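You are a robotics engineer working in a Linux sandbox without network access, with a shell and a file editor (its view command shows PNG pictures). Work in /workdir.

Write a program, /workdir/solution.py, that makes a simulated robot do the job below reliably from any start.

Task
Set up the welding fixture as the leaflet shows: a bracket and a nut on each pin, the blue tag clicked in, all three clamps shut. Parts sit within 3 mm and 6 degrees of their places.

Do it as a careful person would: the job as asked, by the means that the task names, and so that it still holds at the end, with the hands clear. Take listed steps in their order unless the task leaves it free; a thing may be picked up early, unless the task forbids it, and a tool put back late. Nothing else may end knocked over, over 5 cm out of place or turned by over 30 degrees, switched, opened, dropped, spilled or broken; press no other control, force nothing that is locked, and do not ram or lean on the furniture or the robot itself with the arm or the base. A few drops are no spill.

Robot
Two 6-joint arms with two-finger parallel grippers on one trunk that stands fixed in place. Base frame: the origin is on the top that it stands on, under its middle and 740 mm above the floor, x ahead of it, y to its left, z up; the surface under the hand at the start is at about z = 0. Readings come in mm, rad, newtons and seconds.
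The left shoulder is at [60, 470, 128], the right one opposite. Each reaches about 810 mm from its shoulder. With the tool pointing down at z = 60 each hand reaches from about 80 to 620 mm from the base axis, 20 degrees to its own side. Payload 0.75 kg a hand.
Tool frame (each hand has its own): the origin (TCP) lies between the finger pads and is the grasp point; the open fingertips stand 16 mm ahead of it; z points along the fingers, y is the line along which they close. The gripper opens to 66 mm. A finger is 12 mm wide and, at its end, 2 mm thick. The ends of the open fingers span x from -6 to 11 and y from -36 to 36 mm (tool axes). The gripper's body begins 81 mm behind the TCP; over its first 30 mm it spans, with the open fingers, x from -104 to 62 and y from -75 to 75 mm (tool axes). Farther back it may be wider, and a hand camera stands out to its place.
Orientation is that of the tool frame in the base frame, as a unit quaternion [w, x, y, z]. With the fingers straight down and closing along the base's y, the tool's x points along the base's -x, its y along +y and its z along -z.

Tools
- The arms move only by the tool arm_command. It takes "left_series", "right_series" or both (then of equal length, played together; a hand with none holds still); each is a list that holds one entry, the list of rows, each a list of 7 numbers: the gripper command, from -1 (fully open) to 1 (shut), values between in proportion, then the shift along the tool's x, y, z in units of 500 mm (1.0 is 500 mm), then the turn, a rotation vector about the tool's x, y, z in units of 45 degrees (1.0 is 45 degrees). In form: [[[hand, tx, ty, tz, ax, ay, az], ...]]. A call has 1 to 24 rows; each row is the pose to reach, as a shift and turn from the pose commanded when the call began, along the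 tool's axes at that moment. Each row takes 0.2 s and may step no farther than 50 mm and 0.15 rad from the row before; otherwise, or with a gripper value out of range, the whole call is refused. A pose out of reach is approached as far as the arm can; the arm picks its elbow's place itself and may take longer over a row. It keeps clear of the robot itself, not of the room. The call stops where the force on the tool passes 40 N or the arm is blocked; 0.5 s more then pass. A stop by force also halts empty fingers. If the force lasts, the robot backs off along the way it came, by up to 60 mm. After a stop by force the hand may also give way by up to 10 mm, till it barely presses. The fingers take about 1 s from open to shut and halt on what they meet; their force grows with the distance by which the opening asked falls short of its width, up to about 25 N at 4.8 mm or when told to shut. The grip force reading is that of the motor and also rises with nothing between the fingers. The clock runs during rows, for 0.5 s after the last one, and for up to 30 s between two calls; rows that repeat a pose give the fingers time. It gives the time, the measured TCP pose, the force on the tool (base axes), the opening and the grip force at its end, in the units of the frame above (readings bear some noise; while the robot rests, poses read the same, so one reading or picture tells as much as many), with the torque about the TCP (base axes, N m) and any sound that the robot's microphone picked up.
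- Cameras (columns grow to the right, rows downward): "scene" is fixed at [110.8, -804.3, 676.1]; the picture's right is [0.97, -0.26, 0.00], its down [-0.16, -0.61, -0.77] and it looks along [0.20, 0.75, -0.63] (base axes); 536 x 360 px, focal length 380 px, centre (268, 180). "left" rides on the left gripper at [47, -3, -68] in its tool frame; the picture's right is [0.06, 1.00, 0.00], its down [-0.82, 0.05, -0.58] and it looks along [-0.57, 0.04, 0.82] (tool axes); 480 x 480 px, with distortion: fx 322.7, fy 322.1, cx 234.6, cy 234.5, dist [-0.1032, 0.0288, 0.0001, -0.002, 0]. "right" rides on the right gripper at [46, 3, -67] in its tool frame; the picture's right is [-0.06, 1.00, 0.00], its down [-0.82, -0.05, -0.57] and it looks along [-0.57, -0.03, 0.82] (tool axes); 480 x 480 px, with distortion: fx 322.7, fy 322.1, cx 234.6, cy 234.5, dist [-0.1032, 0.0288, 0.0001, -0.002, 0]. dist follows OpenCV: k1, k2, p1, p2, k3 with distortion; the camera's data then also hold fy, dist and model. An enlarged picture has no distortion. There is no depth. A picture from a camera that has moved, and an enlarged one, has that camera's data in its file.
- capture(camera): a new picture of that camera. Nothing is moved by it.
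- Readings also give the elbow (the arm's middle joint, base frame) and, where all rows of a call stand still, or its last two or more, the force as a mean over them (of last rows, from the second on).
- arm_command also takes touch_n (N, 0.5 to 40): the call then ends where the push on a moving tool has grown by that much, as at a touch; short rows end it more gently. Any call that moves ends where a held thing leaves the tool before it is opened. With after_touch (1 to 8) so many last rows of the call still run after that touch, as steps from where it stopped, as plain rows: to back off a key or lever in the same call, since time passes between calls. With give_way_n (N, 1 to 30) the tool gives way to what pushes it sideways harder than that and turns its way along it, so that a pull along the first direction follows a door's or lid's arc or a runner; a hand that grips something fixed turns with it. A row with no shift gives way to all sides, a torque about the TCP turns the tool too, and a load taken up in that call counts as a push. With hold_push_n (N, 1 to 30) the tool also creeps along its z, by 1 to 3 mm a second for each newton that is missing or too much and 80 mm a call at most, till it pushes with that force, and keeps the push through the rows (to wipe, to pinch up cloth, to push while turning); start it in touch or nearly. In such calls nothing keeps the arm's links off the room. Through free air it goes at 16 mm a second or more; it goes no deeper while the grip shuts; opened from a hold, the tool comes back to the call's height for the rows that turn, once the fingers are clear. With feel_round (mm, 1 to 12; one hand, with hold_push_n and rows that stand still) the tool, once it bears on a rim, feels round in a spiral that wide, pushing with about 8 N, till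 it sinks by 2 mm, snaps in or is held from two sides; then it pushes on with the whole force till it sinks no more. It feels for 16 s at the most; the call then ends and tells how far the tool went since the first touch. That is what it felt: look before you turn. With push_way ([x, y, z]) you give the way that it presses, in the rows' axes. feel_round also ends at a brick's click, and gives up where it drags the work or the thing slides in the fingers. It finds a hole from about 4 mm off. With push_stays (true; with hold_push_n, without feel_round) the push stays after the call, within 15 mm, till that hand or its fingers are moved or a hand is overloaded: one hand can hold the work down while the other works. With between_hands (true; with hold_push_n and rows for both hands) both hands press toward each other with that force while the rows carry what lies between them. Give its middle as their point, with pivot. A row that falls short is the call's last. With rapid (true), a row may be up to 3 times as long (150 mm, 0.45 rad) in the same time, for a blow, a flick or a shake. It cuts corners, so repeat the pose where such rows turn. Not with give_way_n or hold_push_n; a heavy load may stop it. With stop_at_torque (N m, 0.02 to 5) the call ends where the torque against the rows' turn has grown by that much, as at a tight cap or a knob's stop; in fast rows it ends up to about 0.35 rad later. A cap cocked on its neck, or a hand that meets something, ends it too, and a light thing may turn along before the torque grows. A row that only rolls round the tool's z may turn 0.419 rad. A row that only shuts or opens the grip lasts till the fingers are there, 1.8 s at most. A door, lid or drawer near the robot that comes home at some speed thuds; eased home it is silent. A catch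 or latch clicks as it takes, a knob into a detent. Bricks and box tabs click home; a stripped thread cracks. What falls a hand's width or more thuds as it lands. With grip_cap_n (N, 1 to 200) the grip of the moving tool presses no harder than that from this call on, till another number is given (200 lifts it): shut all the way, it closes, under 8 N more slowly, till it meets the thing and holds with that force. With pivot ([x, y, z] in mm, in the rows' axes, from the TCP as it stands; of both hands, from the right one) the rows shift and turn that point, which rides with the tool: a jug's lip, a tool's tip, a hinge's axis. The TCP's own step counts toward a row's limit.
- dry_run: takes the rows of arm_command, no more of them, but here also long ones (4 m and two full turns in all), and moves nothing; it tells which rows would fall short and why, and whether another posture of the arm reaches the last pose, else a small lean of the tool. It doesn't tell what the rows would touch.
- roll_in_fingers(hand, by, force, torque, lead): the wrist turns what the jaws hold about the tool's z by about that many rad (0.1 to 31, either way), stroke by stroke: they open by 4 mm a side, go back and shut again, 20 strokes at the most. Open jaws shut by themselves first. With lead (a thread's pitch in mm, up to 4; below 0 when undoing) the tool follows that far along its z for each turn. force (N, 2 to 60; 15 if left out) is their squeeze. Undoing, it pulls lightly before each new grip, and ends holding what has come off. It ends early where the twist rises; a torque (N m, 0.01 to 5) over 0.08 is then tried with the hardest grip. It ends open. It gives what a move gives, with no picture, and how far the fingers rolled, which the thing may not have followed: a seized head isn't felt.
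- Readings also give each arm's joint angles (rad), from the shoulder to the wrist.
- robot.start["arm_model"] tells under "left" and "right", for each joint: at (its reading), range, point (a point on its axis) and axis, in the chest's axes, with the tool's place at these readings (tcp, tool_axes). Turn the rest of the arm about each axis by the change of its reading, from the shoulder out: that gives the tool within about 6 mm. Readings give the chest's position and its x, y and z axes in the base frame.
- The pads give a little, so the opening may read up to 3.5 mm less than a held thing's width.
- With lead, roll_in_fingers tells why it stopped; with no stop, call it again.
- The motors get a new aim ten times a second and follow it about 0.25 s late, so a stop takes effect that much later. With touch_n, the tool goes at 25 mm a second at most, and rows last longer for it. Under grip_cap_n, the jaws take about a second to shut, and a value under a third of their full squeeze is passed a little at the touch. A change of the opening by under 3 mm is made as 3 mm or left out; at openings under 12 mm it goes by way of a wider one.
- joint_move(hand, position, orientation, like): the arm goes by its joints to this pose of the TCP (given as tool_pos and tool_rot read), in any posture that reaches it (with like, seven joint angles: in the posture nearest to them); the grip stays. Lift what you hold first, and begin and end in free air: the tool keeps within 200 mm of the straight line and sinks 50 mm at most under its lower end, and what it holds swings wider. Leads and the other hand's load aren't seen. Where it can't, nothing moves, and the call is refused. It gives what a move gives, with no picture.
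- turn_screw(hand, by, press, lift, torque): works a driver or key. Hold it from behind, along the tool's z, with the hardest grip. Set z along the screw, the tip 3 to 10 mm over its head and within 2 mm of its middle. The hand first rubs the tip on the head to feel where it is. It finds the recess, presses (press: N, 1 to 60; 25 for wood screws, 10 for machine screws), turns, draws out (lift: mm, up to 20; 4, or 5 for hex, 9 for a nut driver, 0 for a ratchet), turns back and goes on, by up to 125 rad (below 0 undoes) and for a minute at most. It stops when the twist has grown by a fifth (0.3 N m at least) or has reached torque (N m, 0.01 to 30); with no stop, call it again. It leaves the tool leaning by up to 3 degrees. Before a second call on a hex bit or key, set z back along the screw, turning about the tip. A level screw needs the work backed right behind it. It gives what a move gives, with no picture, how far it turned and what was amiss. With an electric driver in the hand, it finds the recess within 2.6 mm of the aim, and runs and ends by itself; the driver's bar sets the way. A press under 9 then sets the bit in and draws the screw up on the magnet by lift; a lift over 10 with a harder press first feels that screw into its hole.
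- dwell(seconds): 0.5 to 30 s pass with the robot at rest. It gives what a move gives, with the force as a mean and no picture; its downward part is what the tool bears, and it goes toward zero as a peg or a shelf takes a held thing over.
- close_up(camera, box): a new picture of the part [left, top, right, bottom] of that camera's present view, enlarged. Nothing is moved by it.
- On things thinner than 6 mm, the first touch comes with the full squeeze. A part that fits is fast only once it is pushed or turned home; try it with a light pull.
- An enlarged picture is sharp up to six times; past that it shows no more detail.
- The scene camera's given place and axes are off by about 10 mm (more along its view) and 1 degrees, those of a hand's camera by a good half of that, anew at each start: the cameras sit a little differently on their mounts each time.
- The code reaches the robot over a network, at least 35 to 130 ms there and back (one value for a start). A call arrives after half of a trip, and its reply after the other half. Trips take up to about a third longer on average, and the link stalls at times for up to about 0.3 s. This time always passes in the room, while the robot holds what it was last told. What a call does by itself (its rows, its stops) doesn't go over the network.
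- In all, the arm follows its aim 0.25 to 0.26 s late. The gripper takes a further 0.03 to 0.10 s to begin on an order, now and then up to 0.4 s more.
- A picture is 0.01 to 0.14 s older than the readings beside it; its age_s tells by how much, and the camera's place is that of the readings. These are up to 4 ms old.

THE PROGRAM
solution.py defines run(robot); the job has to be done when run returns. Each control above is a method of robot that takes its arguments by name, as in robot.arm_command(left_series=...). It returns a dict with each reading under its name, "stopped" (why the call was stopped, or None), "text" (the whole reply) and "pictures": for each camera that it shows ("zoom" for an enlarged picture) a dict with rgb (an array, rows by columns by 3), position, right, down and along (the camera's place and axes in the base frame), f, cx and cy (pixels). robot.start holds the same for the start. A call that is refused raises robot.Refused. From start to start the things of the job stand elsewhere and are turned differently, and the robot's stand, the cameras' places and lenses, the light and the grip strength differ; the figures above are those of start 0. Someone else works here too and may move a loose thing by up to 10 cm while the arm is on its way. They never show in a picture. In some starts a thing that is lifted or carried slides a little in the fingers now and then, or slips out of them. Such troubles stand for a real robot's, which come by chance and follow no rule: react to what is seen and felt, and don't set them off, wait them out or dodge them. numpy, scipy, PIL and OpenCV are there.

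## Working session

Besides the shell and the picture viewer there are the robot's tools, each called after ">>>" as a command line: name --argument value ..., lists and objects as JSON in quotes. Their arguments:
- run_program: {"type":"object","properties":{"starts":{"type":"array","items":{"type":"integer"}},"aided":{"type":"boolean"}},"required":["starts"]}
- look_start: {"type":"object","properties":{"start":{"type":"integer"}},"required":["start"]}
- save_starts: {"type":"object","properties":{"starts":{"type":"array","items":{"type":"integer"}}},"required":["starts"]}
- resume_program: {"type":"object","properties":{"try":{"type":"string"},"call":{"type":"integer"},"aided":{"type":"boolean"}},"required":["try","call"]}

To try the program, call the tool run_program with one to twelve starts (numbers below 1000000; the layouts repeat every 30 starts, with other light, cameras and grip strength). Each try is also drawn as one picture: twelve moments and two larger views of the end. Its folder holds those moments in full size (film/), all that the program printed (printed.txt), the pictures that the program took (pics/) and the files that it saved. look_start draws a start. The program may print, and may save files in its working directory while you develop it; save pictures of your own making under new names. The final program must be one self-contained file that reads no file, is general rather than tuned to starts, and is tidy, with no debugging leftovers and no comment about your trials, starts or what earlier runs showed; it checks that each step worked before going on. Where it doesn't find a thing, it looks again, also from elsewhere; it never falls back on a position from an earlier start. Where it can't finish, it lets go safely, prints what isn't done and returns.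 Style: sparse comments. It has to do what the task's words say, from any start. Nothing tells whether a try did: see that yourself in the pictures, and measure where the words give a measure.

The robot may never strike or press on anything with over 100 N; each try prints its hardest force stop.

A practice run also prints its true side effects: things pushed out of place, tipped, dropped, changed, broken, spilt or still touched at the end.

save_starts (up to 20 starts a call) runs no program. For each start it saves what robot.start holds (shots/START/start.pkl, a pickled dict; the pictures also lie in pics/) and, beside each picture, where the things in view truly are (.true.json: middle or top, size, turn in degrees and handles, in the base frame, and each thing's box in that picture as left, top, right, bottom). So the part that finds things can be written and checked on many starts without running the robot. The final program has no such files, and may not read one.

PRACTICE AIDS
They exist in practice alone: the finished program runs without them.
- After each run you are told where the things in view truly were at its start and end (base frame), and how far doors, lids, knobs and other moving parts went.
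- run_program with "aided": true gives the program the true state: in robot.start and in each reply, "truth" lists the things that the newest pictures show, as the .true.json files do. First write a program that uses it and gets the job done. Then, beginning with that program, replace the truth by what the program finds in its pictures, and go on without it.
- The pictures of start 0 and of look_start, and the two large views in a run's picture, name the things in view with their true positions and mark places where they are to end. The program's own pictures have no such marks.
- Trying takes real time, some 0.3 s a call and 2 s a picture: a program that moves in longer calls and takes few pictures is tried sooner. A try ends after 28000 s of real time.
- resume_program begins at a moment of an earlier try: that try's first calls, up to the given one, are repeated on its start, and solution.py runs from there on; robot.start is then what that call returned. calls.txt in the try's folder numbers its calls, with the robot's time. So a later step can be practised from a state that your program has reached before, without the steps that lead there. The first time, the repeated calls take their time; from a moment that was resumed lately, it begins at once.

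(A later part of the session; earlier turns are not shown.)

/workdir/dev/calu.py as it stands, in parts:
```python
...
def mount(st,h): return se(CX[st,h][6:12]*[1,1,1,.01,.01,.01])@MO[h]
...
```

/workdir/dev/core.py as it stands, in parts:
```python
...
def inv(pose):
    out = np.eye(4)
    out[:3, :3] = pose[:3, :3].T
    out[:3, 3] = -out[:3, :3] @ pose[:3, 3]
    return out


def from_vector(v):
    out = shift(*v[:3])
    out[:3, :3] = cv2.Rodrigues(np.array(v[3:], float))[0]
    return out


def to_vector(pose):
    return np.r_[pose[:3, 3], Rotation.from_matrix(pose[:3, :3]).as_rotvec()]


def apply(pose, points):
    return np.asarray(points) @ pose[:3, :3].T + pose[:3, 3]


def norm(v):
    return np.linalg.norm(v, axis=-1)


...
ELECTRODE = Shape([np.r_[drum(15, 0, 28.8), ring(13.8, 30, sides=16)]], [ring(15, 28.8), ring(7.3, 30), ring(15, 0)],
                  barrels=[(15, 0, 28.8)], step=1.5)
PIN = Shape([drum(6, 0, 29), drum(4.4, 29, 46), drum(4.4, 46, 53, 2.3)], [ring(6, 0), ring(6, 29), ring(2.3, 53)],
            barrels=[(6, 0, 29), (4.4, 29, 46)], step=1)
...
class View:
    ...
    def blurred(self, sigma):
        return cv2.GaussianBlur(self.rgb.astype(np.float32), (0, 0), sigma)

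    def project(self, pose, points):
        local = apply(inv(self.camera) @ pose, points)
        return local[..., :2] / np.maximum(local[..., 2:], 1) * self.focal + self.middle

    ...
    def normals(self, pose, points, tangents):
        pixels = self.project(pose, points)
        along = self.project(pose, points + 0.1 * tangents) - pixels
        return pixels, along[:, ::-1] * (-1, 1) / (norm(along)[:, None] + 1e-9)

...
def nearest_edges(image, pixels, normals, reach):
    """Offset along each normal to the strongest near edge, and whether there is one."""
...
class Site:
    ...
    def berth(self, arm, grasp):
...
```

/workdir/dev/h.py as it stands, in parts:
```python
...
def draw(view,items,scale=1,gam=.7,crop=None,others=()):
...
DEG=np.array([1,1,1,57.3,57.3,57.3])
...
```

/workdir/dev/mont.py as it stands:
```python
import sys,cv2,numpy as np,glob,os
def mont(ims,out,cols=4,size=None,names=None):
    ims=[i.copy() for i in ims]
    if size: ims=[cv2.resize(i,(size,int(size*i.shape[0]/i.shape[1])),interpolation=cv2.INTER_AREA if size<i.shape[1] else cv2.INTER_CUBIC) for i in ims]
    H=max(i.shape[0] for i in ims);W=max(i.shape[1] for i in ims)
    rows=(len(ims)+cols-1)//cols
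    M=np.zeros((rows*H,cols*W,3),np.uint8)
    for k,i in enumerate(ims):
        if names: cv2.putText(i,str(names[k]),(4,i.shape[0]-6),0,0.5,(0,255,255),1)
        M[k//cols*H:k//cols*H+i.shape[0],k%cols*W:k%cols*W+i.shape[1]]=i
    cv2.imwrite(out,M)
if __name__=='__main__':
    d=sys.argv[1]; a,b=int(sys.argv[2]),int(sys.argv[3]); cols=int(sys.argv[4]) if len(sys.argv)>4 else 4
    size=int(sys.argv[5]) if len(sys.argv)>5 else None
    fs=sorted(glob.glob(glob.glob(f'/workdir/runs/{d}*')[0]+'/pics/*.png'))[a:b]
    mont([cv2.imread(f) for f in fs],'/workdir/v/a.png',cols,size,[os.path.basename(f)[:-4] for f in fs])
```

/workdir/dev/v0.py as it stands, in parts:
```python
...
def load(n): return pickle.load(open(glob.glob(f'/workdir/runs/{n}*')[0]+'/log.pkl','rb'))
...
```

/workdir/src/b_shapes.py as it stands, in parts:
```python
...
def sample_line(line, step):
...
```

```bash
cd /workdir; cat src/f_search.py src/g_plan.py src/h_job.py; cat dev/h.py dev/build.py
```

```text
# ---------------------------------------------------------------- finding the parts

COUNTS = {"tag": 1, "electrode": 3, "block": 3, "bracket": 3, "holder": 1}


class Bench(Cell):
    """The cell with the loose parts on its table."""

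    def parts(self, name):
        return [thing for thing in self.loose if thing.kind.name == name]

    def missing(self):
        return [KINDS[name] for name, count in COUNTS.items() if len(self.parts(name)) < count]

    def view_of(self, point, distance, side=None, without=()):
        for arm in sorted(self.arms, key=lambda arm: norm(arm.root[:2, 3] - point[:2]) - 100 * (arm is self.active)):
            view = self.look_at(arm, np.array(point, float), distance, side, without)
            if view:
                return view
        return None

    def survey(self):
        views = [self.look_at(arm, np.array([230, 140 * arm.sign, 30.0]), 340, without=[self.leaflet])
                 or self.look_at(arm, np.array([150, 200 * arm.sign, 80.0]), 300, without=[self.leaflet])
                 for arm in sorted(self.arms, key=lambda arm: arm is not self.active)]
        views = [view for view in views if view]
        self.leaflet.pose = find_leaflet(views, self.things(self.leaflet))
        self.search(views=views)
        self.stock(self.parts("holder")[0])

    def notice(self, view):
        """Takes in the missing things that the view shows; returns the places of doubtful ones."""
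        doubtful = []
        for score, kind, pose in sorted(view.detect(self.missing(), self.things()), key=lambda entry: -entry[0]):
            thing = Thing(kind.shape, pose, kind)
            fit = view.locate(thing, self.things(), 8) if score > 0.55 else Fit(pose)
            centre = apply(fit.pose, kind.shape.centre)
            if any(other.gap([centre]) < 5 for other in self.things()) or kind not in self.missing():
                continue
            if fit.share > 0.45 and score + fit.share > 1.25:
                thing.pose = fit.pose
                self.loose.append(thing)
            elif score > 0.45 or kind.colour in ("blue", "copper"):
                doubtful.append(centre)
        return doubtful

    def search(self, near=None, views=()):
        """Looks at the least known part of the table, again and again, until nothing is missing."""
        grid = np.array(list(itertools.product(range(-420, 520, 30), range(-780, 781, 30), [1.0])))
        span = np.min([norm(grid[:, :2] - arm.root[:2, 3]) for arm in self.arms], 0)
        grid = grid[(span > 115) & (span < 640) & (grid[:, 0] > self.mast.pose[0, 3] - 80)]
        grid = grid[[all(thing.gap([point]) > 0 for thing in self.fixed) for point in grid]]
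        between = norm(grid[:, None] - grid)
        likely = np.exp(-(norm((grid - self.mast.pose[:3, 3] - (280, 0, 0)) / (330, 560, 1)) ** 4))
        wanted = likely if near is None else 0.02 * likely + np.exp(-(norm(grid - near) / 120) ** 2)
        doubts, views = np.ones(len(grid)), list(views)
        for turn in range(45):
            if not self.missing():
                return
            if not views:
                hand = self.active.tool[:3, 3] if self.active else np.zeros(3)
                gain = (between < 150) @ wanted / (1 + norm(grid - hand) / 700)
                weights = wanted * (between[gain.argmax()] < 150)
                target = weights @ grid / weights.sum() + (0, 0, TOP + 2)
                wanted *= 1 - 0.7 * np.exp(-(norm(grid - target) / 110) ** 2)
                side = self.chance.uniform(-math.pi, math.pi) if turn > 12 else None
                views = [self.view_of(target, 330 if turn % 4 < 3 else 270, side)]
            view = views.pop()
            if view is None:
                continue
            doubtful = self.notice(view)
            seen = view.in_sight(grid, self.things()) & (norm(grid - view.eye) < 1.45 * view.eye[2])
            u, v = view.project(np.eye(4), grid[seen]).astype(int).T
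            strange = np.uint8((view.colours["any"] | view.colours["blue"]) & view.open_table(self.things()))
            strange = cv2.dilate(cv2.erode(strange, np.ones((7, 7))), np.ones((45, 45)))
            wanted[seen] *= np.where(strange[v, u], 0.6, 0.02)
            wanted[[any(thing.gap([point]) < 8 for thing in self.loose) for point in grid]] = 0
            for point in doubtful:
                nearest = norm(grid - point).argmin()
                wanted[nearest] += 12 * doubts[nearest] * likely[nearest]
                doubts[between[nearest] < 70] *= 0.1
        raise Failed("not found: " + ", ".join(kind.name for kind in self.missing()))

    def stock(self, holder):
        """Finds which row of the holder has the pins and which the nuts."""
        for side in (None, math.pi / 2, -math.pi / 2, 0):
            view = self.view_of(holder.pose[:3, 3] + (0, 0, 30), 230, side)
            if view is None:
                continue
            holder.pose = view.locate(holder, self.things(holder), 8).pose
            guesses = []
            for turn in (0, math.pi):
                stock = [Thing(kind.shape, holder.pose @ rz(turn) @ shift(x, y, z) @ rz(math.pi / 2), kind)
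                         for kind, x, z in ((KINDS["pin"], 18, 4), (KINDS["nut"], -18, HOLDER_TOP)) for y in HOLDER_ROW]
                guesses.append((np.mean([view.locate(part, self.things(), 2).share for part in stock]), stock))
            (worse, _), (better, stock) = sorted(guesses, key=lambda guess: guess[0])
            print("stock", round(worse, 2), round(better, 2))
            if better > worse + 0.15:
                for part in stock:
                    part.depth = HOLDER_TOP + 6 - part.pose[2, 3]
                self.loose += stock
                return
        raise Failed("the pins and nuts were not found")


# ---------------------------------------------------------------- choosing arm and grasp

UP = np.array([0, 0, 1.0])
RELAY_COST = 1.2


class Berth:
    """The part's pose, the grasp on it, and the way out from there with its length."""

    def __init__(self, arm, pose, grasp, way, length, cost):
        self.arm, self.pose, self.grasp, self.way, self.length, self.cost = arm, pose, grasp, way, length, cost

    def tool(self, out=0.0):
        return shift(*self.way * out) @ self.pose @ self.grasp


class Site:
    """Where a part is taken or left; one with a depth has to be left straight up."""

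    def __init__(self, bench, part, pose, depth, opening):
        self.bench, self.part, self.pose, self.depth, self.opening = bench, part, pose, depth, opening
        self.things = [thing for thing in bench.things(part)
                       if norm(apply(thing.pose, thing.shape.centre) - pose[:3, 3]) < thing.shape.radius + 520]
        self.length = max(45, depth + 22)
        self.reached, self.checked = {}, {}

    def reachable(self, arm, grasp):
        key = (arm.side, grasp.tobytes())
        if key not in self.reached:
            found = []
            for spin in self.part.kind.spins:
                tool = self.pose @ spin @ grasp
                q = arm.solve(tool) if abs(tool[2, 1]) < 0.1 else None
                if q is not None:
                    lean = math.acos(min(1, -tool[2, 2]))
                    found.append((2 * lean ** 2 + reach_cost(q) + 0.03 * abs(q[3]) + 0.01 * abs(q[5]), self.pose @ spin))
            self.reached[key] = sorted(found, key=lambda entry: entry[0])
        return self.reached[key]

    def berth(self, arm, grasp):
        key = (arm.side, grasp.tobytes())
        if key not in self.checked:
            best = None
            for cost, pose in self.reachable(arm, grasp):
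                back = -(pose @ grasp)[:3, 2]
                ways = [UP] if self.depth or back[2] > 0.999 else [UP, back, back * (3, 3, 1)]
                for extra, way in enumerate(ways):
                    berth = Berth(arm, pose, grasp, way / norm(way), self.length, cost + 0.1 * extra)
                    if not best or berth.cost < best.cost:
                        berth.cost += self.tightness(berth)
                        if berth.cost < (best.cost if best else math.inf):
                            best = berth
            self.checked[key] = best
        return self.checked[key]

    def tightness(self, berth):
        arm, cost = berth.arm, 0.0
        for out in np.linspace(0, berth.length, 5):
            q = arm.solve(berth.tool(out))
            if q is None:
                return math.inf
            room = arm.gaps(q, self.opening, self.things)[1:].min()
            if out > 0 and not self.depth:
                points = apply(shift(*berth.way * out) @ berth.pose, self.part.kind.cloud)
                room = min([room] + [thing.gap(points) + 2 for thing in self.things])
            if room < 0.5:
                return math.inf
            cost = max(cost, 0.6 * max(0, 1 - room / 6) ** 2)
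        return cost + reach_cost(q) / 2


def best_transfer(arms, start, end, limit=math.inf):
    """The cheapest pair of berths with one arm and one grasp, and its cost."""
    options = []
    for arm, grasp in itertools.product(arms, start.part.kind.grasps):
        if start.reachable(arm, grasp) and end.reachable(arm, grasp):
            options.append((start.reachable(arm, grasp)[0][0] + end.reachable(arm, grasp)[0][0], arm, grasp))
    best = (limit, None, None)
    for least, arm, grasp in sorted(options, key=lambda option: option[0]):
        if least < best[0] and start.berth(arm, grasp) and end.berth(arm, grasp):
            berths = start.berth(arm, grasp), end.berth(arm, grasp)
            best = min(best, (berths[0].cost + berths[1].cost, *berths), key=lambda option: option[0])
    return best


# ---------------------------------------------------------------- the job

class Place:
    """Where a part belongs, how deep it goes in there, and the place whose part centres it."""

    def __init__(self, name, pose, depth, on=None):
        self.kind, self.nominal, self.depth, self.on = KINDS[name], pose, depth, on
        self.part = None

    @property
    def pose(self):
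        pose = self.nominal.copy()
        if self.on and self.on.part:
            pose[:2, 3] = self.on.part.pose[:2, 3]
        return pose


class Load:
    def __init__(self, part, seat):
        self.part, self.seat = part, seat


def fixture_places():
    tag = Place("tag", shift(*TAG_PLACE, TAG_FLOOR), TOP - TAG_FLOOR)
    electrodes = [Place("electrode", shift(0, y, POCKET_FLOOR), TOP - POCKET_FLOOR) for y in STATIONS]
    pins = [Place("pin", under.nominal, 30, under) for under in electrodes]
    blocks = [Place("block", shift(SLOT_X, y, SLOT_FLOOR) @ rz(math.pi / 2), TOP - SLOT_FLOOR) for y in STATIONS]
    brackets = [Place("bracket", pin.nominal @ shift(z=30) @ rz(math.pi), 23, pin) for pin in pins]
    nuts = [Place("nut", pin.nominal @ shift(z=32), 21, pin) for pin in pins]
    return [tag] + electrodes + pins + blocks + brackets + nuts


class Job(Bench):
    def __init__(self, robot):
        super().__init__(robot)
        self.places = fixture_places()

    def spare(self, name):
        return [part for part in self.parts(name) if all(place.part is not part for place in self.places)]

    def stopovers(self, part):
        """Poses and depths where a part can wait for another hand or grasp."""
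        kind, found = part.kind, []
        if kind.name == "pin":
            return [(place.pose, place.depth) for place in self.places if place.kind is kind and not place.part]
        centre = shift(*-kind.shape.centre[:2])
        turns = [0] if kind.shape.radius < 30 else [math.pi / 2, -math.pi / 2][:2 if kind.name == "bracket" else 1]
        spots = [(-52, y, TOP) for y in range(-125, 126, 25)] + [(-135, y, 0) for y in range(-150, 151, 50)]
        for spot, turn in itertools.product(spots, turns):
            pose = shift(*spot) @ rz(turn) @ centre
            points = apply(pose, kind.cloud)
            if (all(thing.gap(points) > (4 if thing in self.loose and spot[2] else 12)
                    for thing in self.things(part, self.plate))
                    and (abs(points[:, 1]).max() < 175 and norm(points[:, :2] - TAG_PLACE).min() > 12 if spot[2]
                         else self.plate.gap(points) > 12)):
                found.append((pose, 0))
        return found

    def plan(self, part, place):
        """Berths of the next move of the part toward its place, and whether that move gets it there."""
        wide, narrow = part.kind.width + 16, part.kind.width + 8
        start, end = Site(self, part, part.pose, part.depth, wide), Site(self, part, place.pose, place.depth, narrow)
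        cost, pick, put = best_transfer(self.arms, start, end)
        final, depth = True, place.depth
        for pose, hollow in self.stopovers(part) if cost > RELAY_COST else []:
            onward = best_transfer(self.arms, Site(self, part, pose, hollow, wide), end, cost - RELAY_COST)
            if onward[1]:
                first = best_transfer(self.arms, start, Site(self, part, pose, hollow, narrow), cost - RELAY_COST - onward[0])
                if first[1]:
                    cost, pick, put, final, depth = first[0] + onward[0] + RELAY_COST, first[1], first[2], False, hollow
        if not pick:
            raise Failed(f"no hand can bring the {part.kind.name} to its place")
        put.depth = depth
        return pick, put, final, cost

    def take(self, part, berth):
        arm, kind = berth.arm, part.kind
        if self.active not in (None, arm):
            self.park(self.active)
        arm.opening = min(kind.width + 16, WIDEST)
        part.pose = berth.pose
        self.travel(arm, arm.solve(berth.tool(berth.length)))
        above = kind.shape.high[2] - kind.span[0] + 3 if kind.name != "block" else 20
        for reach, out in ((10, min(above, 25)), (3, 0)):
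            view = arm.look()
            fit = view.locate(part, self.things(part), reach)
            self.trace("take", view, part, fit)
            fit.pose[2, 3] = berth.pose[2, 3]
            part.pose = berth.pose = fit.pose
            arm.learn()
            if out:
                arm.slide(berth.tool(out))
        arm.land(berth.tool(), berth.way, 1.3)
        off = to_vector(inv(arm.tool) @ berth.tool())
        arm.grip(0)
        print("  grip", kind.name, off * (1, 1, 1, 57, 57, 57), arm.width)
        if not kind.width - 4.5 < arm.width < kind.width + 2.5:
            raise Failed(f"the {kind.name} is not in the fingers")
        arm.load = Load(part, from_vector(off * (1, 0, 1, 0, 1, 0)) @ inv(berth.grasp))
        arm.slide(shift(z=3) @ berth.tool(), hold=0) if berth.way[2] < 0.9 else None
        arm.slide(berth.tool(berth.length), hold=1)

    def see_load(self, arm):
        view, load = arm.look(), arm.load
        kind, others = load.part.kind, self.things()
        pose = view.scan(kind.shape, view.tool @ load.seat, others, 3, axes=(0, 2))
        fit = view.fit(kind.shape, pose, others, (3, 0.4, 3, 0.01, 0.05, 0.01 if kind.period else 1e-4),
                       apply(inv(load.seat), (3, 0, 9)), ranges=(7, 5, 4, 3, 2.5))
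        load.part.pose = view.tool @ load.seat
        self.trace("load", view, load.part, fit)
        load.seat = inv(view.tool) @ fit.pose
        return view

    def put(self, berth, under=None):
        arm, load, depth = berth.arm, berth.arm.load, berth.depth
        part = load.part

        def tool(z, xy=(0, 0)):
            return shift(*xy, z) @ berth.pose @ inv(load.seat)

        def reached():
            return (arm.tool @ load.seat)[:3, 3] - berth.pose[:3, 3]

        self.travel(arm, arm.solve(tool(berth.length)))
        view = self.see_load(arm)
        if under:
            fit = view.fit(under.shape, under.pose, self.things(under) + [Thing(part.shape, view.tool @ load.seat)],
                           (1, 1, 0.1, 1e-4, 1e-4, 1e-4))
            self.trace("under", view, under, fit)
            if fit.count > 25 and fit.share > 0.6:
                berth.pose = shift(*(fit.pose - berth.pose)[:2, 3]) @ berth.pose
        arm.learn()
        arm.slide(tool(depth + 5))
        print("  over", reached())
        arm.learn()
        self.trace("over", berth)
        holes = self.chance.normal(size=(300, 2))
        odds, aim, trim = np.ones(len(holes)), np.zeros(2), np.zeros(2)
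        for attempt in range(20 if depth else 0):
            if attempt:
                arm.slide(tool(depth + 4, aim + trim), hold=1)
            arm.slide(tool(depth - (6 if depth < 15 else 12), aim + trim), step=3.5)
            at = reached()
            print("  peck", aim, at - (0, 0, depth), arm.force)
            if at[2] < depth - (2.5 if depth < 15 else 8):
                break
            odds *= np.where(norm(holes - at[:2]) < 0.6, 0.2, 1)
            trim += 0.6 * (aim - at[:2])
            aim = holes[((norm(holes[:, None] - holes) < 0.7) @ odds).argmax()]
        arm.slide(tool(-4, aim + trim), step=4)
        print("  down", reached(), arm.force)
        here = arm.tool
        arm.load = None
        arm.grip(part.kind.width + 8)
        part.pose, part.depth = berth.pose, depth
        arm.slide(shift(*berth.way * berth.length) @ here)
        arm.grip(part.kind.width + 24)
        view = arm.look()
        fit = view.fit(part.shape, part.pose, self.things(part), (1, 1, 3, 0.02, 0.02, 0.05 if part.kind.period else 1e-4),
                       ranges=(8, 6, 4, 3, 2))
        self.trace("check", view, part, fit)

    def click_in(self, tag):
        """Presses on the tag's top with the shut fingertips until it snaps."""
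        site = Site(self, tag, shift(z=tag.shape.high[2] - tag.kind.span[0]) @ tag.pose, 1, 0)
        berths = [site.berth(arm, grasp) for arm in self.arms for grasp in tag.kind.grasps[:7]]
        berth = min((berth for berth in berths if berth), key=lambda berth: berth.cost + 0.2 * (berth.arm is not self.active))
        arm = berth.arm
        self.travel(arm, arm.solve(berth.tool(berth.length)))
        arm.grip(0)
        arm.learn()
        arm.slide(berth.tool(6))
        arm.learn()
        arm.heard.clear()
        for push in range(4, 50, 3):
            stop = arm.follow(arm.line(berth.tool(-push), 3))
            print("  press", push, arm.tool[:3, 3] - berth.tool()[:3, 3], arm.force, arm.heard)
            if stop or arm.heard or arm.force[2] > 34:
                break
        arm.slide(berth.tool(berth.length))
        return bool(arm.heard)

    def step(self):
        place = next(place for place in self.places if not place.part)
        places = [other for other in self.places if other.kind is place.kind and not other.part]
        part = min(self.spare(place.kind.name), key=lambda part: -part.pose[2, 3])
        arm = min(self.arms, key=lambda arm: apart(arm.root, part.pose))
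        place = max(places, key=lambda place: apart(place.pose, arm.root)) if not getattr(part, "bound", None) else part.bound
        pick, put, final, cost = self.plan(part, place)
        print("move", part.kind.name, pick.arm.side, final, round(cost, 2), round(math.degrees(math.acos(-pick.grasp[2, 2]))))
        self.take(part, pick)
        holder = next((p for p in self.places if p.on and p.kind is part.kind and apart(p.pose, put.pose) < 3 and put.depth), None)
        self.put(put, holder.on.part if holder and part.kind.name != "bracket" else None)
        part.bound = place
        if final:
            place.part = part
            if part.kind.name == "tag":
                self.click_in(part)

    def trace(self, *args):
        pass
# development harness: logging, replay, overlays
import sys,pickle,glob,time,copy,os
sys.path.insert(0,'/workdir/dev')
import core
from core import *
from mont import mont
np.set_printoptions(precision=2,suppress=True,linewidth=200)
class Log:
    def __init__(s,robot): s.r=robot; s.log=[('start',{},robot.start)]; s.start=robot.start; s.Refused=robot.Refused; s.n=0; s.views=[]
    def __getattr__(s,n):
        if n.startswith('__'): raise AttributeError(n)
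        def f(**k):
            s.n+=1
            r=getattr(s.r,n)(**k); s.log.append((n,k,r)); return r
        return f
    def __reduce__(s): return (type(None),())
    def save(s): pickle.dump(s.log,open('log.pkl','wb'))
class End(BaseException): pass
class Replay:
    class Refused(Exception): pass
    def __init__(s,run):
        s.log=pickle.load(open(rundir(run)+'/log.pkl','rb')); s.start=s.log[0][2]; s.n=0
    def __reduce__(s): return (type(None),())
    def __getattr__(s,n):
        if n.startswith('__'): raise AttributeError(n)
        def f(**k):
            s.n+=1
            if s.n>=len(s.log): raise End()
            if s.log[s.n][0]!=n: print('replay diverged at',s.n,n,s.log[s.n][0]); raise End()
            return s.log[s.n][2]
        return f
def rundir(run): return glob.glob(f'/workdir/runs/{run}')[0] if '_' in run else glob.glob(f'/workdir/runs/{run}*')[0]
def draw(view,items,scale=1,gam=.7,crop=None,others=()):
    im=((view.rgb[...,::-1]/255.)**gam*255).astype(np.uint8);o=np.zeros(2)
    if crop is not None:
        c,h=crop;o=np.clip(np.round(c).astype(int)-h,0,480-2*h);im=im[o[1]:o[1]+2*h,o[0]:o[0]+2*h]
    im=cv2.resize(im,None,fx=scale,fy=scale,interpolation=cv2.INTER_CUBIC)
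    for shape,pose,col in items:
        if not shape.lines: continue
        P,_=view.edges(shape,pose,others)
        for u in view.project(pose,P): cv2.circle(im,tuple(np.round(((u-o+.5)*scale-.5)*4).astype(int).tolist()),3,col,-1,cv2.LINE_AA,2)
    return im
def f2(v): return '['+' '.join(f'{x:.1f}' for x in v)+']'
DEG=np.array([1,1,1,57.3,57.3,57.3])
class Dev:
    """tracing and checkpoints for a Job"""
    def __init__(s,robot,ckpt=None):
        s.R=Log(robot);s.k=0;s.base=0;s.out=open('trace.txt','w')
        if ckpt:
            s.job=pickle.load(open(glob.glob(f'/workdir/runs/{ckpt[0]}*/ck_{ckpt[1]}.pkl')[0],'rb'));s.base=ckpt[1]
            for a in s.job.arms: a.robot=s.R
            for p in s.job.loose: p.kind=KINDS[p.kind.name];p.shape=p.kind.shape
            for p in s.job.places: p.kind=KINDS[p.kind.name]
        else: s.job=Job(s.R)
        Job.trace=lambda job,*a: s.trace(*a)
        core.print=s.note
    @property
    def n(s): return s.base+s.R.n
    def note(s,*a):
        print(s.n,*[f2(x) if isinstance(x,np.ndarray) else x for x in a],file=s.out,flush=True)
    def trace(s,tag,view,part=None,fit=None):
        if tag=='over': s.job.berth=view;s.ckpt('over');return
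        s.k+=1;d=to_vector(inv(part.pose)@fit.pose)*DEG
        s.note(f'#{s.k}',tag,part.kind.name if part.kind else '',view.arm.side[0],f2(d),fit.count,f'{fit.share:.2f}',f'{getattr(fit,"filled",-1):.2f}')
        im=draw(view,[(part.shape,fit.pose,(0,255,255))],others=s.job.things(part));cv2.putText(im,f'{s.k} {tag}',(4,18),0,.6,(0,255,0),2)
        cv2.imwrite(f'tr_{s.k:03d}.jpg',im)
        pickle.dump((tag,view.rgb,view.camera,view.tool,view.focal,view.middle,view.width,part.kind and part.kind.name,part.pose,fit.pose),open(f'tr_{s.k:03d}.pkl','wb'))
    def ckpt(s,why=''):
        pickle.dump(s.job,open(f'ck_{s.n}.pkl','wb'));s.note('ckpt',why)
def trmont(run,ks,cols=4,size=400,out='/workdir/v/a.png'):
    mont([cv2.imread(f'{rundir(run)}/tr_{k:03d}.jpg') for k in ks],out,cols,size)
def trview(run,k):
    tag,rgb,cam,tool,focal,middle,width,kind,p0,p1=pickle.load(open(f'{rundir(run)}/tr_{k:03d}.pkl','rb'))
    v=View.__new__(View);v.rgb,v.camera,v.tool,v.focal,v.middle,v.width=rgb,cam,tool,focal,middle,width;v.eye=cam[:3,3];v.size=np.array(rgb.shape[1::-1])
    v.fingers=[Thing(shape,tool@shift(y=side*width/2)) for side,shape in FINGERS.items()]
    return v,kind,p0,p1
import glob,sys
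src=''.join(open(f).read() for f in sorted(glob.glob('/workdir/src/[a-z]_*.py')))
open('/workdir/dev/core.py','w').write(src)
if len(sys.argv)>1 and sys.argv[1]=='final': open('/workdir/solution.py','w').write(src)
```

View /workdir/runs/019_start6/z.jpg

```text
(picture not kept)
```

```bash
cd /workdir/dev; python3 build.py; cat > p1.py <<'E'
from h import *
j,Z=pickle.load(open('/workdir/runs/019_start6/z.pkl','rb'))
arm=j.berth.arm;seat=arm.load.seat
print(to_vector(inv(j.berth.pose)@j.berth.pose), seat)
print(inv(j.berth.grasp))
ims=[]
for p,v,tool in Z[:2]:
    pose=v.tool@seat
    items=[(PIN,pose,(0,255,255))]
    e=[pl.part for pl in j.places if pl.kind.name=='electrode']
    items+=[(ELECTRODE,x.pose,(255,255,0)) for x in e]
    ims.append(draw(v,items,scale=2,gam=.5))
    print(v.focal,v.middle)
mont(ims,'/workdir/v/a.png',2,960)
E
python3 p1.py; ls /workdir/shots/6/pics; python3 - <<'E'
import json
t=json.load(open('/workdir/shots/6/pics/000_scene.true.json'))
print(json.dumps(t)[:2500])
E
```

```text
[-0.  0.  0.  0.  0.  0.] [[-0.9   0.   -0.43 19.85]
 [-0.    1.    0.   -0.49]
 [ 0.43  0.   -0.9  47.64]
 [ 0.    0.    0.    1.  ]]
[[-0.9   0.   -0.43 20.61]
 [ 0.    1.    0.    0.  ]
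 [ 0.43  0.   -0.9  45.45]
 [ 0.    0.    0.    1.  ]]
[825.1 825.1] [307.8 468.2]
[1390.2 1390.2] [194.  364.8]
000_left.json
000_left.png
000_left.true.json
000_right.json
000_right.png
000_right.true.json
000_scene.json
000_scene.png
000_scene.true.json
{"time_s": 0.0, "things": [{"name": "copper electrode", "centre": [417.0, -314.0, 15.0], "size": [30.0, 30.0, 30.0], "yaw": -112.0, "tilt": 0, "foot_top_z": [0.0, 30.0], "box": [438, 223, 448, 237]}, {"name": "white rest block", "centre": [517.0, -199.0, 21.0], "size": [79.0, 24.0, 42.0], "yaw": -20.0, "tilt": 0, "foot_top_z": [0.0, 42.0], "box": [414, 158, 449, 178]}, {"name": "bracket blank", "centre": [185.0, 345.0, 17.0], "size": [165.0, 66.0, 34.0], "yaw": 12.0, "tilt": 0, "foot_top_z": [0.0, 35.0], "box": [165, 110, 207, 169]}, {"name": "weld nut", "centre": [193.0, -165.0, 24.0], "size": [17.0, 20.0, 8.0], "yaw": -98.0, "tilt": 0, "foot_top_z": [20.0, 28.0], "box": [339, 256, 347, 264]}, {"name": "copper electrode", "centre": [277.0, -473.0, 15.0], "size": [30.0, 30.0, 30.0], "yaw": -159.0, "tilt": 0, "foot_top_z": [0.0, 30.0], "box": [462, 312, 471, 326]}, {"name": "black locating pin", "centre": [248.0, -209.0, 31.0], "size": [12.0, 12.0, 53.0], "yaw": -98.0, "tilt": 0, "foot_top_z": [4.0, 57.0], "box": [368, 251, 375, 257]}, {"name": "white rest block", "centre": [47.0, -173.0, 21.0], "size": [79.0, 24.0, 42.0], "yaw": -82.0, "tilt": 0, "foot_top_z": [0.0, 42.0], "box": [290, 296, 325, 324]}, {"name": "bracket blank", "centre": [388.0, 481.0, 17.0], "size": [165.0, 66.0, 34.0], "yaw": -135.0, "tilt": 0, "foot_top_z": [0.0, 35.0], "box": [192, 34, 216, 70]}, {"name": "weld nut", "centre": [253.0, -173.0, 24.0], "size": [17.0, 20.0, 8.0], "yaw": -98.0, "tilt": 0, "foot_top_z": [20.0, 28.0], "box": [356, 239, 365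, 248]}, {"name": "copper electrode", "centre": [324.0, -351.0, 15.0], "size": [30.0, 30.0, 30.0], "yaw": 28.0, "tilt": 0, "foot_top_z": [0.0, 30.0], "box": [430, 262, 446, 276]}, {"name": "black locating pin", "centre": [307.0, -217.0, 31.0], "size": [12.0, 12.0, 53.0], "yaw": -98.0, "tilt": 0, "foot_top_z": [4.0, 57.0], "box": [385, 234, 393, 241]}, {"name": "white rest block", "centre": [405.0, -220.0, 21.0], "size": [79.0, 24.0, 42.0], "yaw": 117.0, "tilt": 0, "foot_top_z": [0.0, 42.0], "box": [394, 199, 432, 219]}, {"name": "bracket blank", "centre": [444.0, 205.0, 17.0], "size": [165.0, 66.0, 34.0], "yaw": 84.0, "tilt": 0, "foot_top_z": [0.0, 35.0], "box": [262, 89, 318, 129]}, {"name": "weld nut", "centre": [312.0, -182.0, 24.0], "size": [17.0, 20.0, 8.0], "yaw": -98.0, "tilt": 0, "foot_top_z": [20.0, 28.0], "box": [374, 223, 382, 231]}, {"name": "blue data tag", "centre": [407.0, -150.0, 13.0], "size": [24.0, 24.0, 25.0], "yaw": 83.0
```

View /workdir/v/a.png

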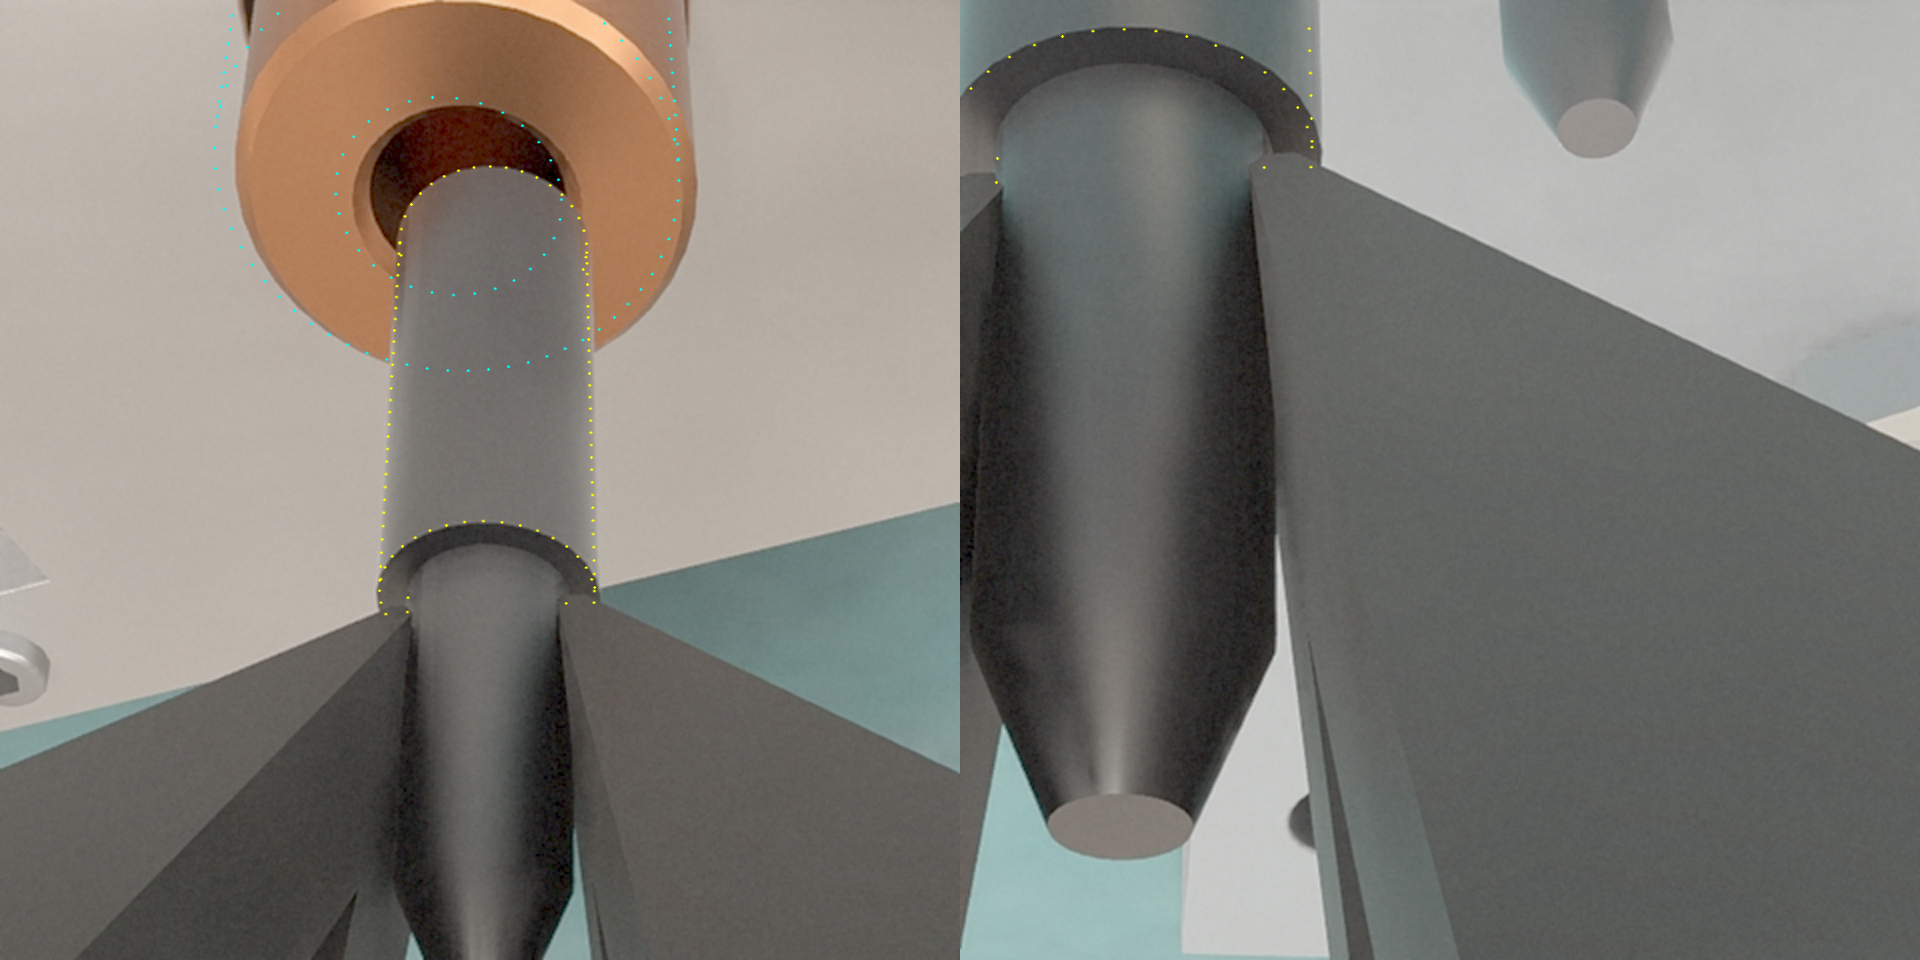

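```bash
cd /workdir/dev; cat > p2.py <<'E'
from h import *
from scipy.optimize import least_squares
j,Z=pickle.load(open('/workdir/runs/019_start6/z.pkl','rb'))
arm=j.berth.arm;seat=arm.load.seat
def model(par,eye):
    zc,rn,zk,rt,ch=par
    P=[];T=[]
    ae=math.atan2(eye[1],eye[0]);d=norm(eye[:2])
    def add(line,st=.5):
        p,t=sample_line(line,st);P.append(p);T.append(t)
    def lin(a,b,n):
        a,b=np.array(a),np.array(b);P.append(a+(b-a)*np.linspace(.05,.95,n)[:,None]);T.append(np.tile((b-a)/norm(b-a),(n,1)))
    def arc(r,z,w,n):
        a=ae+np.linspace(-w,w,n);P.append(np.c_[r*np.cos(a),r*np.sin(a),np.full(n,z)]);T.append(np.c_[-np.sin(a),np.cos(a),0*a])
    for r0,z0,r1,z1,n in((6,ch,6,zc,30),(rn,zk-5,rn,zk,8),(rn,zk,rt,53,14)):
        k=(r0-r1)/(z1-z0);c=(r0-k*(eye[2]-z0))/d
        for s in(-1,1):
            a=ae+s*math.acos(np.clip(c,-1,1));lin((r0*math.cos(a),r0*math.sin(a),z0),(r1*math.cos(a),r1*math.sin(a),z1),n)
    arc(6,ch,1.3,24);arc(6,zc,1.6,30);arc(rn,zc,1.2,20);arc(rt,53,3.1,30)
    return np.concatenate(P),np.concatenate(T)
for ch in(0,.5,1.):
  x=np.r_[np.zeros(5),29,4.4,46,2.3]
  def pose(x): return seat@from_vector(np.r_[x[:5],0])
  for reach in(14,10,7,5,4,3,3):
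    obs=[]
    for p,v,tool in Z[:2]:
        W=v.tool@pose(x);P,T=model(np.r_[x[5:],ch],apply(inv(W),v.eye))
        px,nn=v.normals(W,P,T);ok=((px>5)&(px<475)).all(1)
        off,f=nearest_edges(v.blurred(1.),px,nn,reach);obs.append((v,px+nn*off[:,None],nn,ok&f))
    def res(x):
        r=[]
        for v,t,nn,ok in obs:
            W=v.tool@pose(x);P,T=model(np.r_[x[5:],ch],apply(inv(W),v.eye));r.append((((v.project(W,P)-t)*nn).sum(1))[ok])
        return np.concatenate(r)
    s=least_squares(res,x,loss='cauchy',f_scale=reach/5);x=s.x
  print(ch,x[:3],x[3:5]*57.3,x[5:],np.median(abs(s.fun)),len(s.fun))
  print(' seat vs nominal',to_vector(j.berth.grasp@pose(x))*DEG)
ims=[]
for p,v,tool in Z[:2]:
    W=v.tool@pose(x);P,T=model(np.r_[x[5:],ch],apply(inv(W),v.eye))
    im=draw(v,[],scale=2,gam=.5)
    for u in v.project(W,P): cv2.circle(im,tuple(np.round((u+.5)*2-.5).astype(int).tolist()),1,(0,255,255),-1)
    ims.append(im)
mont(ims,'/workdir/v/a.png',2,800)
print(arm.mount[:3,3])
E
python3 p2.py
```

```text
0 [-1.44  0.29  2.1 ] [-0.01 -0.67] [28.61  4.44 46.9   2.02] 0.35616564964388664 278
 seat vs nominal [ 0.2  -0.19  0.45 -0.2  -0.69  0.  ]
0.5 [-1.86  0.35  2.19] [ 0.04 -0.41] [28.76  4.43 46.92  2.02] 0.4100031232696212 278
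 seat vs nominal [-0.23 -0.13  0.54 -0.16 -0.42  0.  ]
1.0 [-2.27  0.4   2.24] [ 0.08 -0.08] [28.91  4.42 46.96  2.02] 0.3660578613511166 278
 seat vs nominal [-0.64 -0.08  0.59 -0.12 -0.09  0.  ]
[ 44.27   9.25 -64.92]
```

View /workdir/v/a.png

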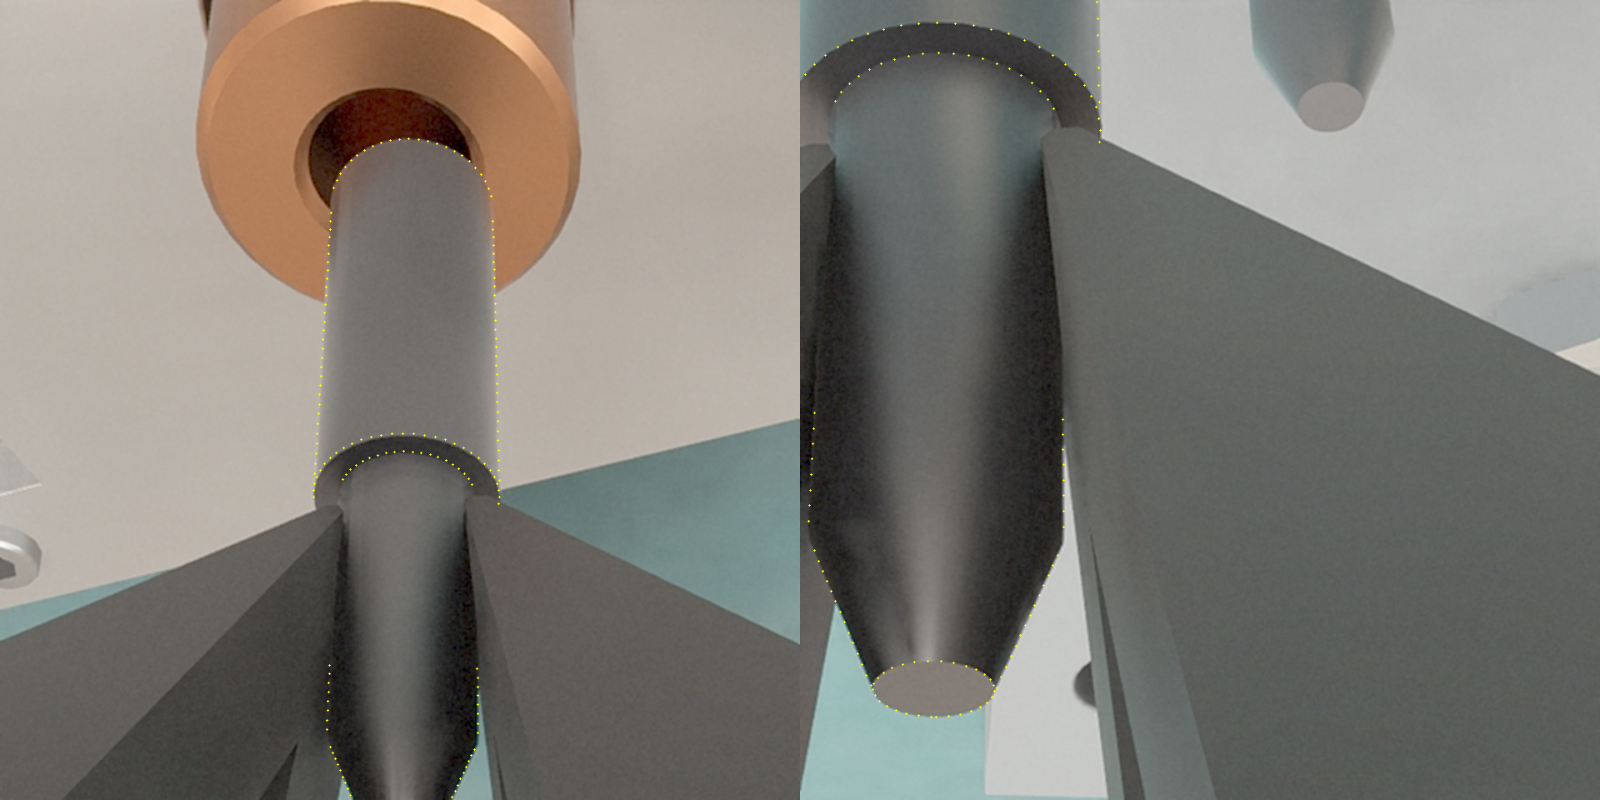

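```bash
cd /workdir; grep -E "#|grip|move" runs/018_start6/trace.txt | head -60; tail -5 runs/018_start6/calls.txt; python3 - <<'E'
import pickle
L=pickle.load(open('/workdir/runs/019_start6/log.pkl','rb'))
for n,k,r in L:
    if n=='close_up': print(k,r['text'][:600]);break
p=L[0][2].get('pictures');print({k:{a:(b if a!='rgb' else 0) for a,b in v.items()} for k,v in p.items()})
E
```

```text
85 move tag right True 0.05 0
87 #1 take tag r [-0.7 2.1 -0.3 0.0 -0.1 -0.0] 106 0.85 0.97
89 #2 take tag r [0.1 -0.1 0.2 -0.0 -0.1 -0.0] 106 0.90 1.00
91   grip tag [-0.9 -0.5 -0.8 0.2 -0.4 -0.1] 22.5
95 #3 load tag r [0.1 -0.2 0.2 -0.2 -0.4 -0.0] 74 0.93 -1.00
102 #4 check tag r [-0.5 0.0 0.9 -0.5 0.3 0.0] 72 0.83 -1.00
108 move electrode right True 0.91 26
110 #5 take electrode r [1.8 -2.2 0.6 -0.0 -0.2 0.0] 163 0.75 0.88
112 #6 take electrode r [0.1 -0.5 0.9 -0.1 -0.2 0.0] 163 0.82 0.95
114   grip electrode [0.1 0.0 0.1 0.0 -0.1 -0.0] 29.1
118 #7 load electrode r [-1.1 -0.0 1.8 0.4 -0.2 0.0] 125 0.80 -1.00
125 #8 check electrode r [0.4 1.1 0.1 -0.1 0.1 0.0] 120 0.88 -1.00
125 move electrode right True 0.07 0
128 #9 take electrode r [0.9 0.3 -0.1 -0.0 -0.0 -0.0] 161 0.83 0.86
130 #10 take electrode r [0.2 0.2 0.6 -0.0 -0.0 0.0] 161 0.89 0.80
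132   grip electrode [0.5 -0.4 0.4 0.1 -0.2 -0.2] 29.4
136 #11 load electrode r [0.4 -0.2 1.8 -0.2 0.0 0.0] 131 0.82 -1.00
145 #12 check electrode r [-0.9 0.6 0.8 0.0 0.5 0.0] 122 0.77 -1.00
145 move electrode right True 0.07 0
147 #13 take electrode r [0.5 0.7 -0.2 -0.0 -0.1 -0.0] 161 0.81 0.86
149 #14 take electrode r [0.0 0.0 0.3 -0.0 -0.1 -0.0] 161 0.82 0.81
151   grip electrode [0.0 -0.0 -0.5 0.0 -0.1 0.0] 29.1
154 #15 load electrode r [-0.2 -0.1 0.9 0.0 -0.0 -0.0] 130 0.88 -1.00
161 #16 check electrode r [-0.5 0.8 1.1 0.2 0.3 0.0] 122 0.90 -1.00
161 move pin right True 1.11 26
163 #17 take pin r [0.4 0.6 -0.0 0.0 0.0 0.0] 102 0.74 1.00
165 #18 take pin r [0.3 -0.1 -0.1 -0.0 0.0 -0.0] 102 0.56 1.00
167   grip pin [0.1 -0.2 0.3 0.1 -0.0 -0.1] 7.5
171 #19 load pin r [1.6 -0.5 -1.3 -0.2 0.0 0.0] 105 0.88 -1.00
171 #20 under electrode r [0.7 1.1 0.0 -0.0 -0.0 -0.0] 110 0.93 -1.00
216 #21 check pin r [0.0 0.0 0.2 -0.1 0.0 0.0] 28 0.14 -1.00
216 move pin right True 0.29 0
218 #22 take pin r [-6.7 1.5 -0.1 0.1 -0.0 0.0] 102 0.43 1.00
220 #23 take pin r [-0.1 0.7 -0.0 0.1 -0.0 -0.0] 101 0.41 0.98
222   grip pin [5.3 -0.3 -14.5 0.3 3.7 0.0] 10.8
225 #24 load pin r [2.2 -0.4 1.1 0.2 -1.0 -0.0] 92 0.32 -1.00
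225 #25 under electrode r [-0.3 0.4 0.0 -0.0 -0.0 -0.0] 102 0.93 -1.00
224 462.5 s arm_command
225 462.6 s capture
226 464.3 s arm_command
227 466.2 s arm_command
228 468.3 s arm_commandTraceback (most recent call last):
  File "<stdin>", line 2, in <module>
FileNotFoundError: [Errno 2] No such file or directory: '/workdir/runs/019_start6/log.pkl'
```

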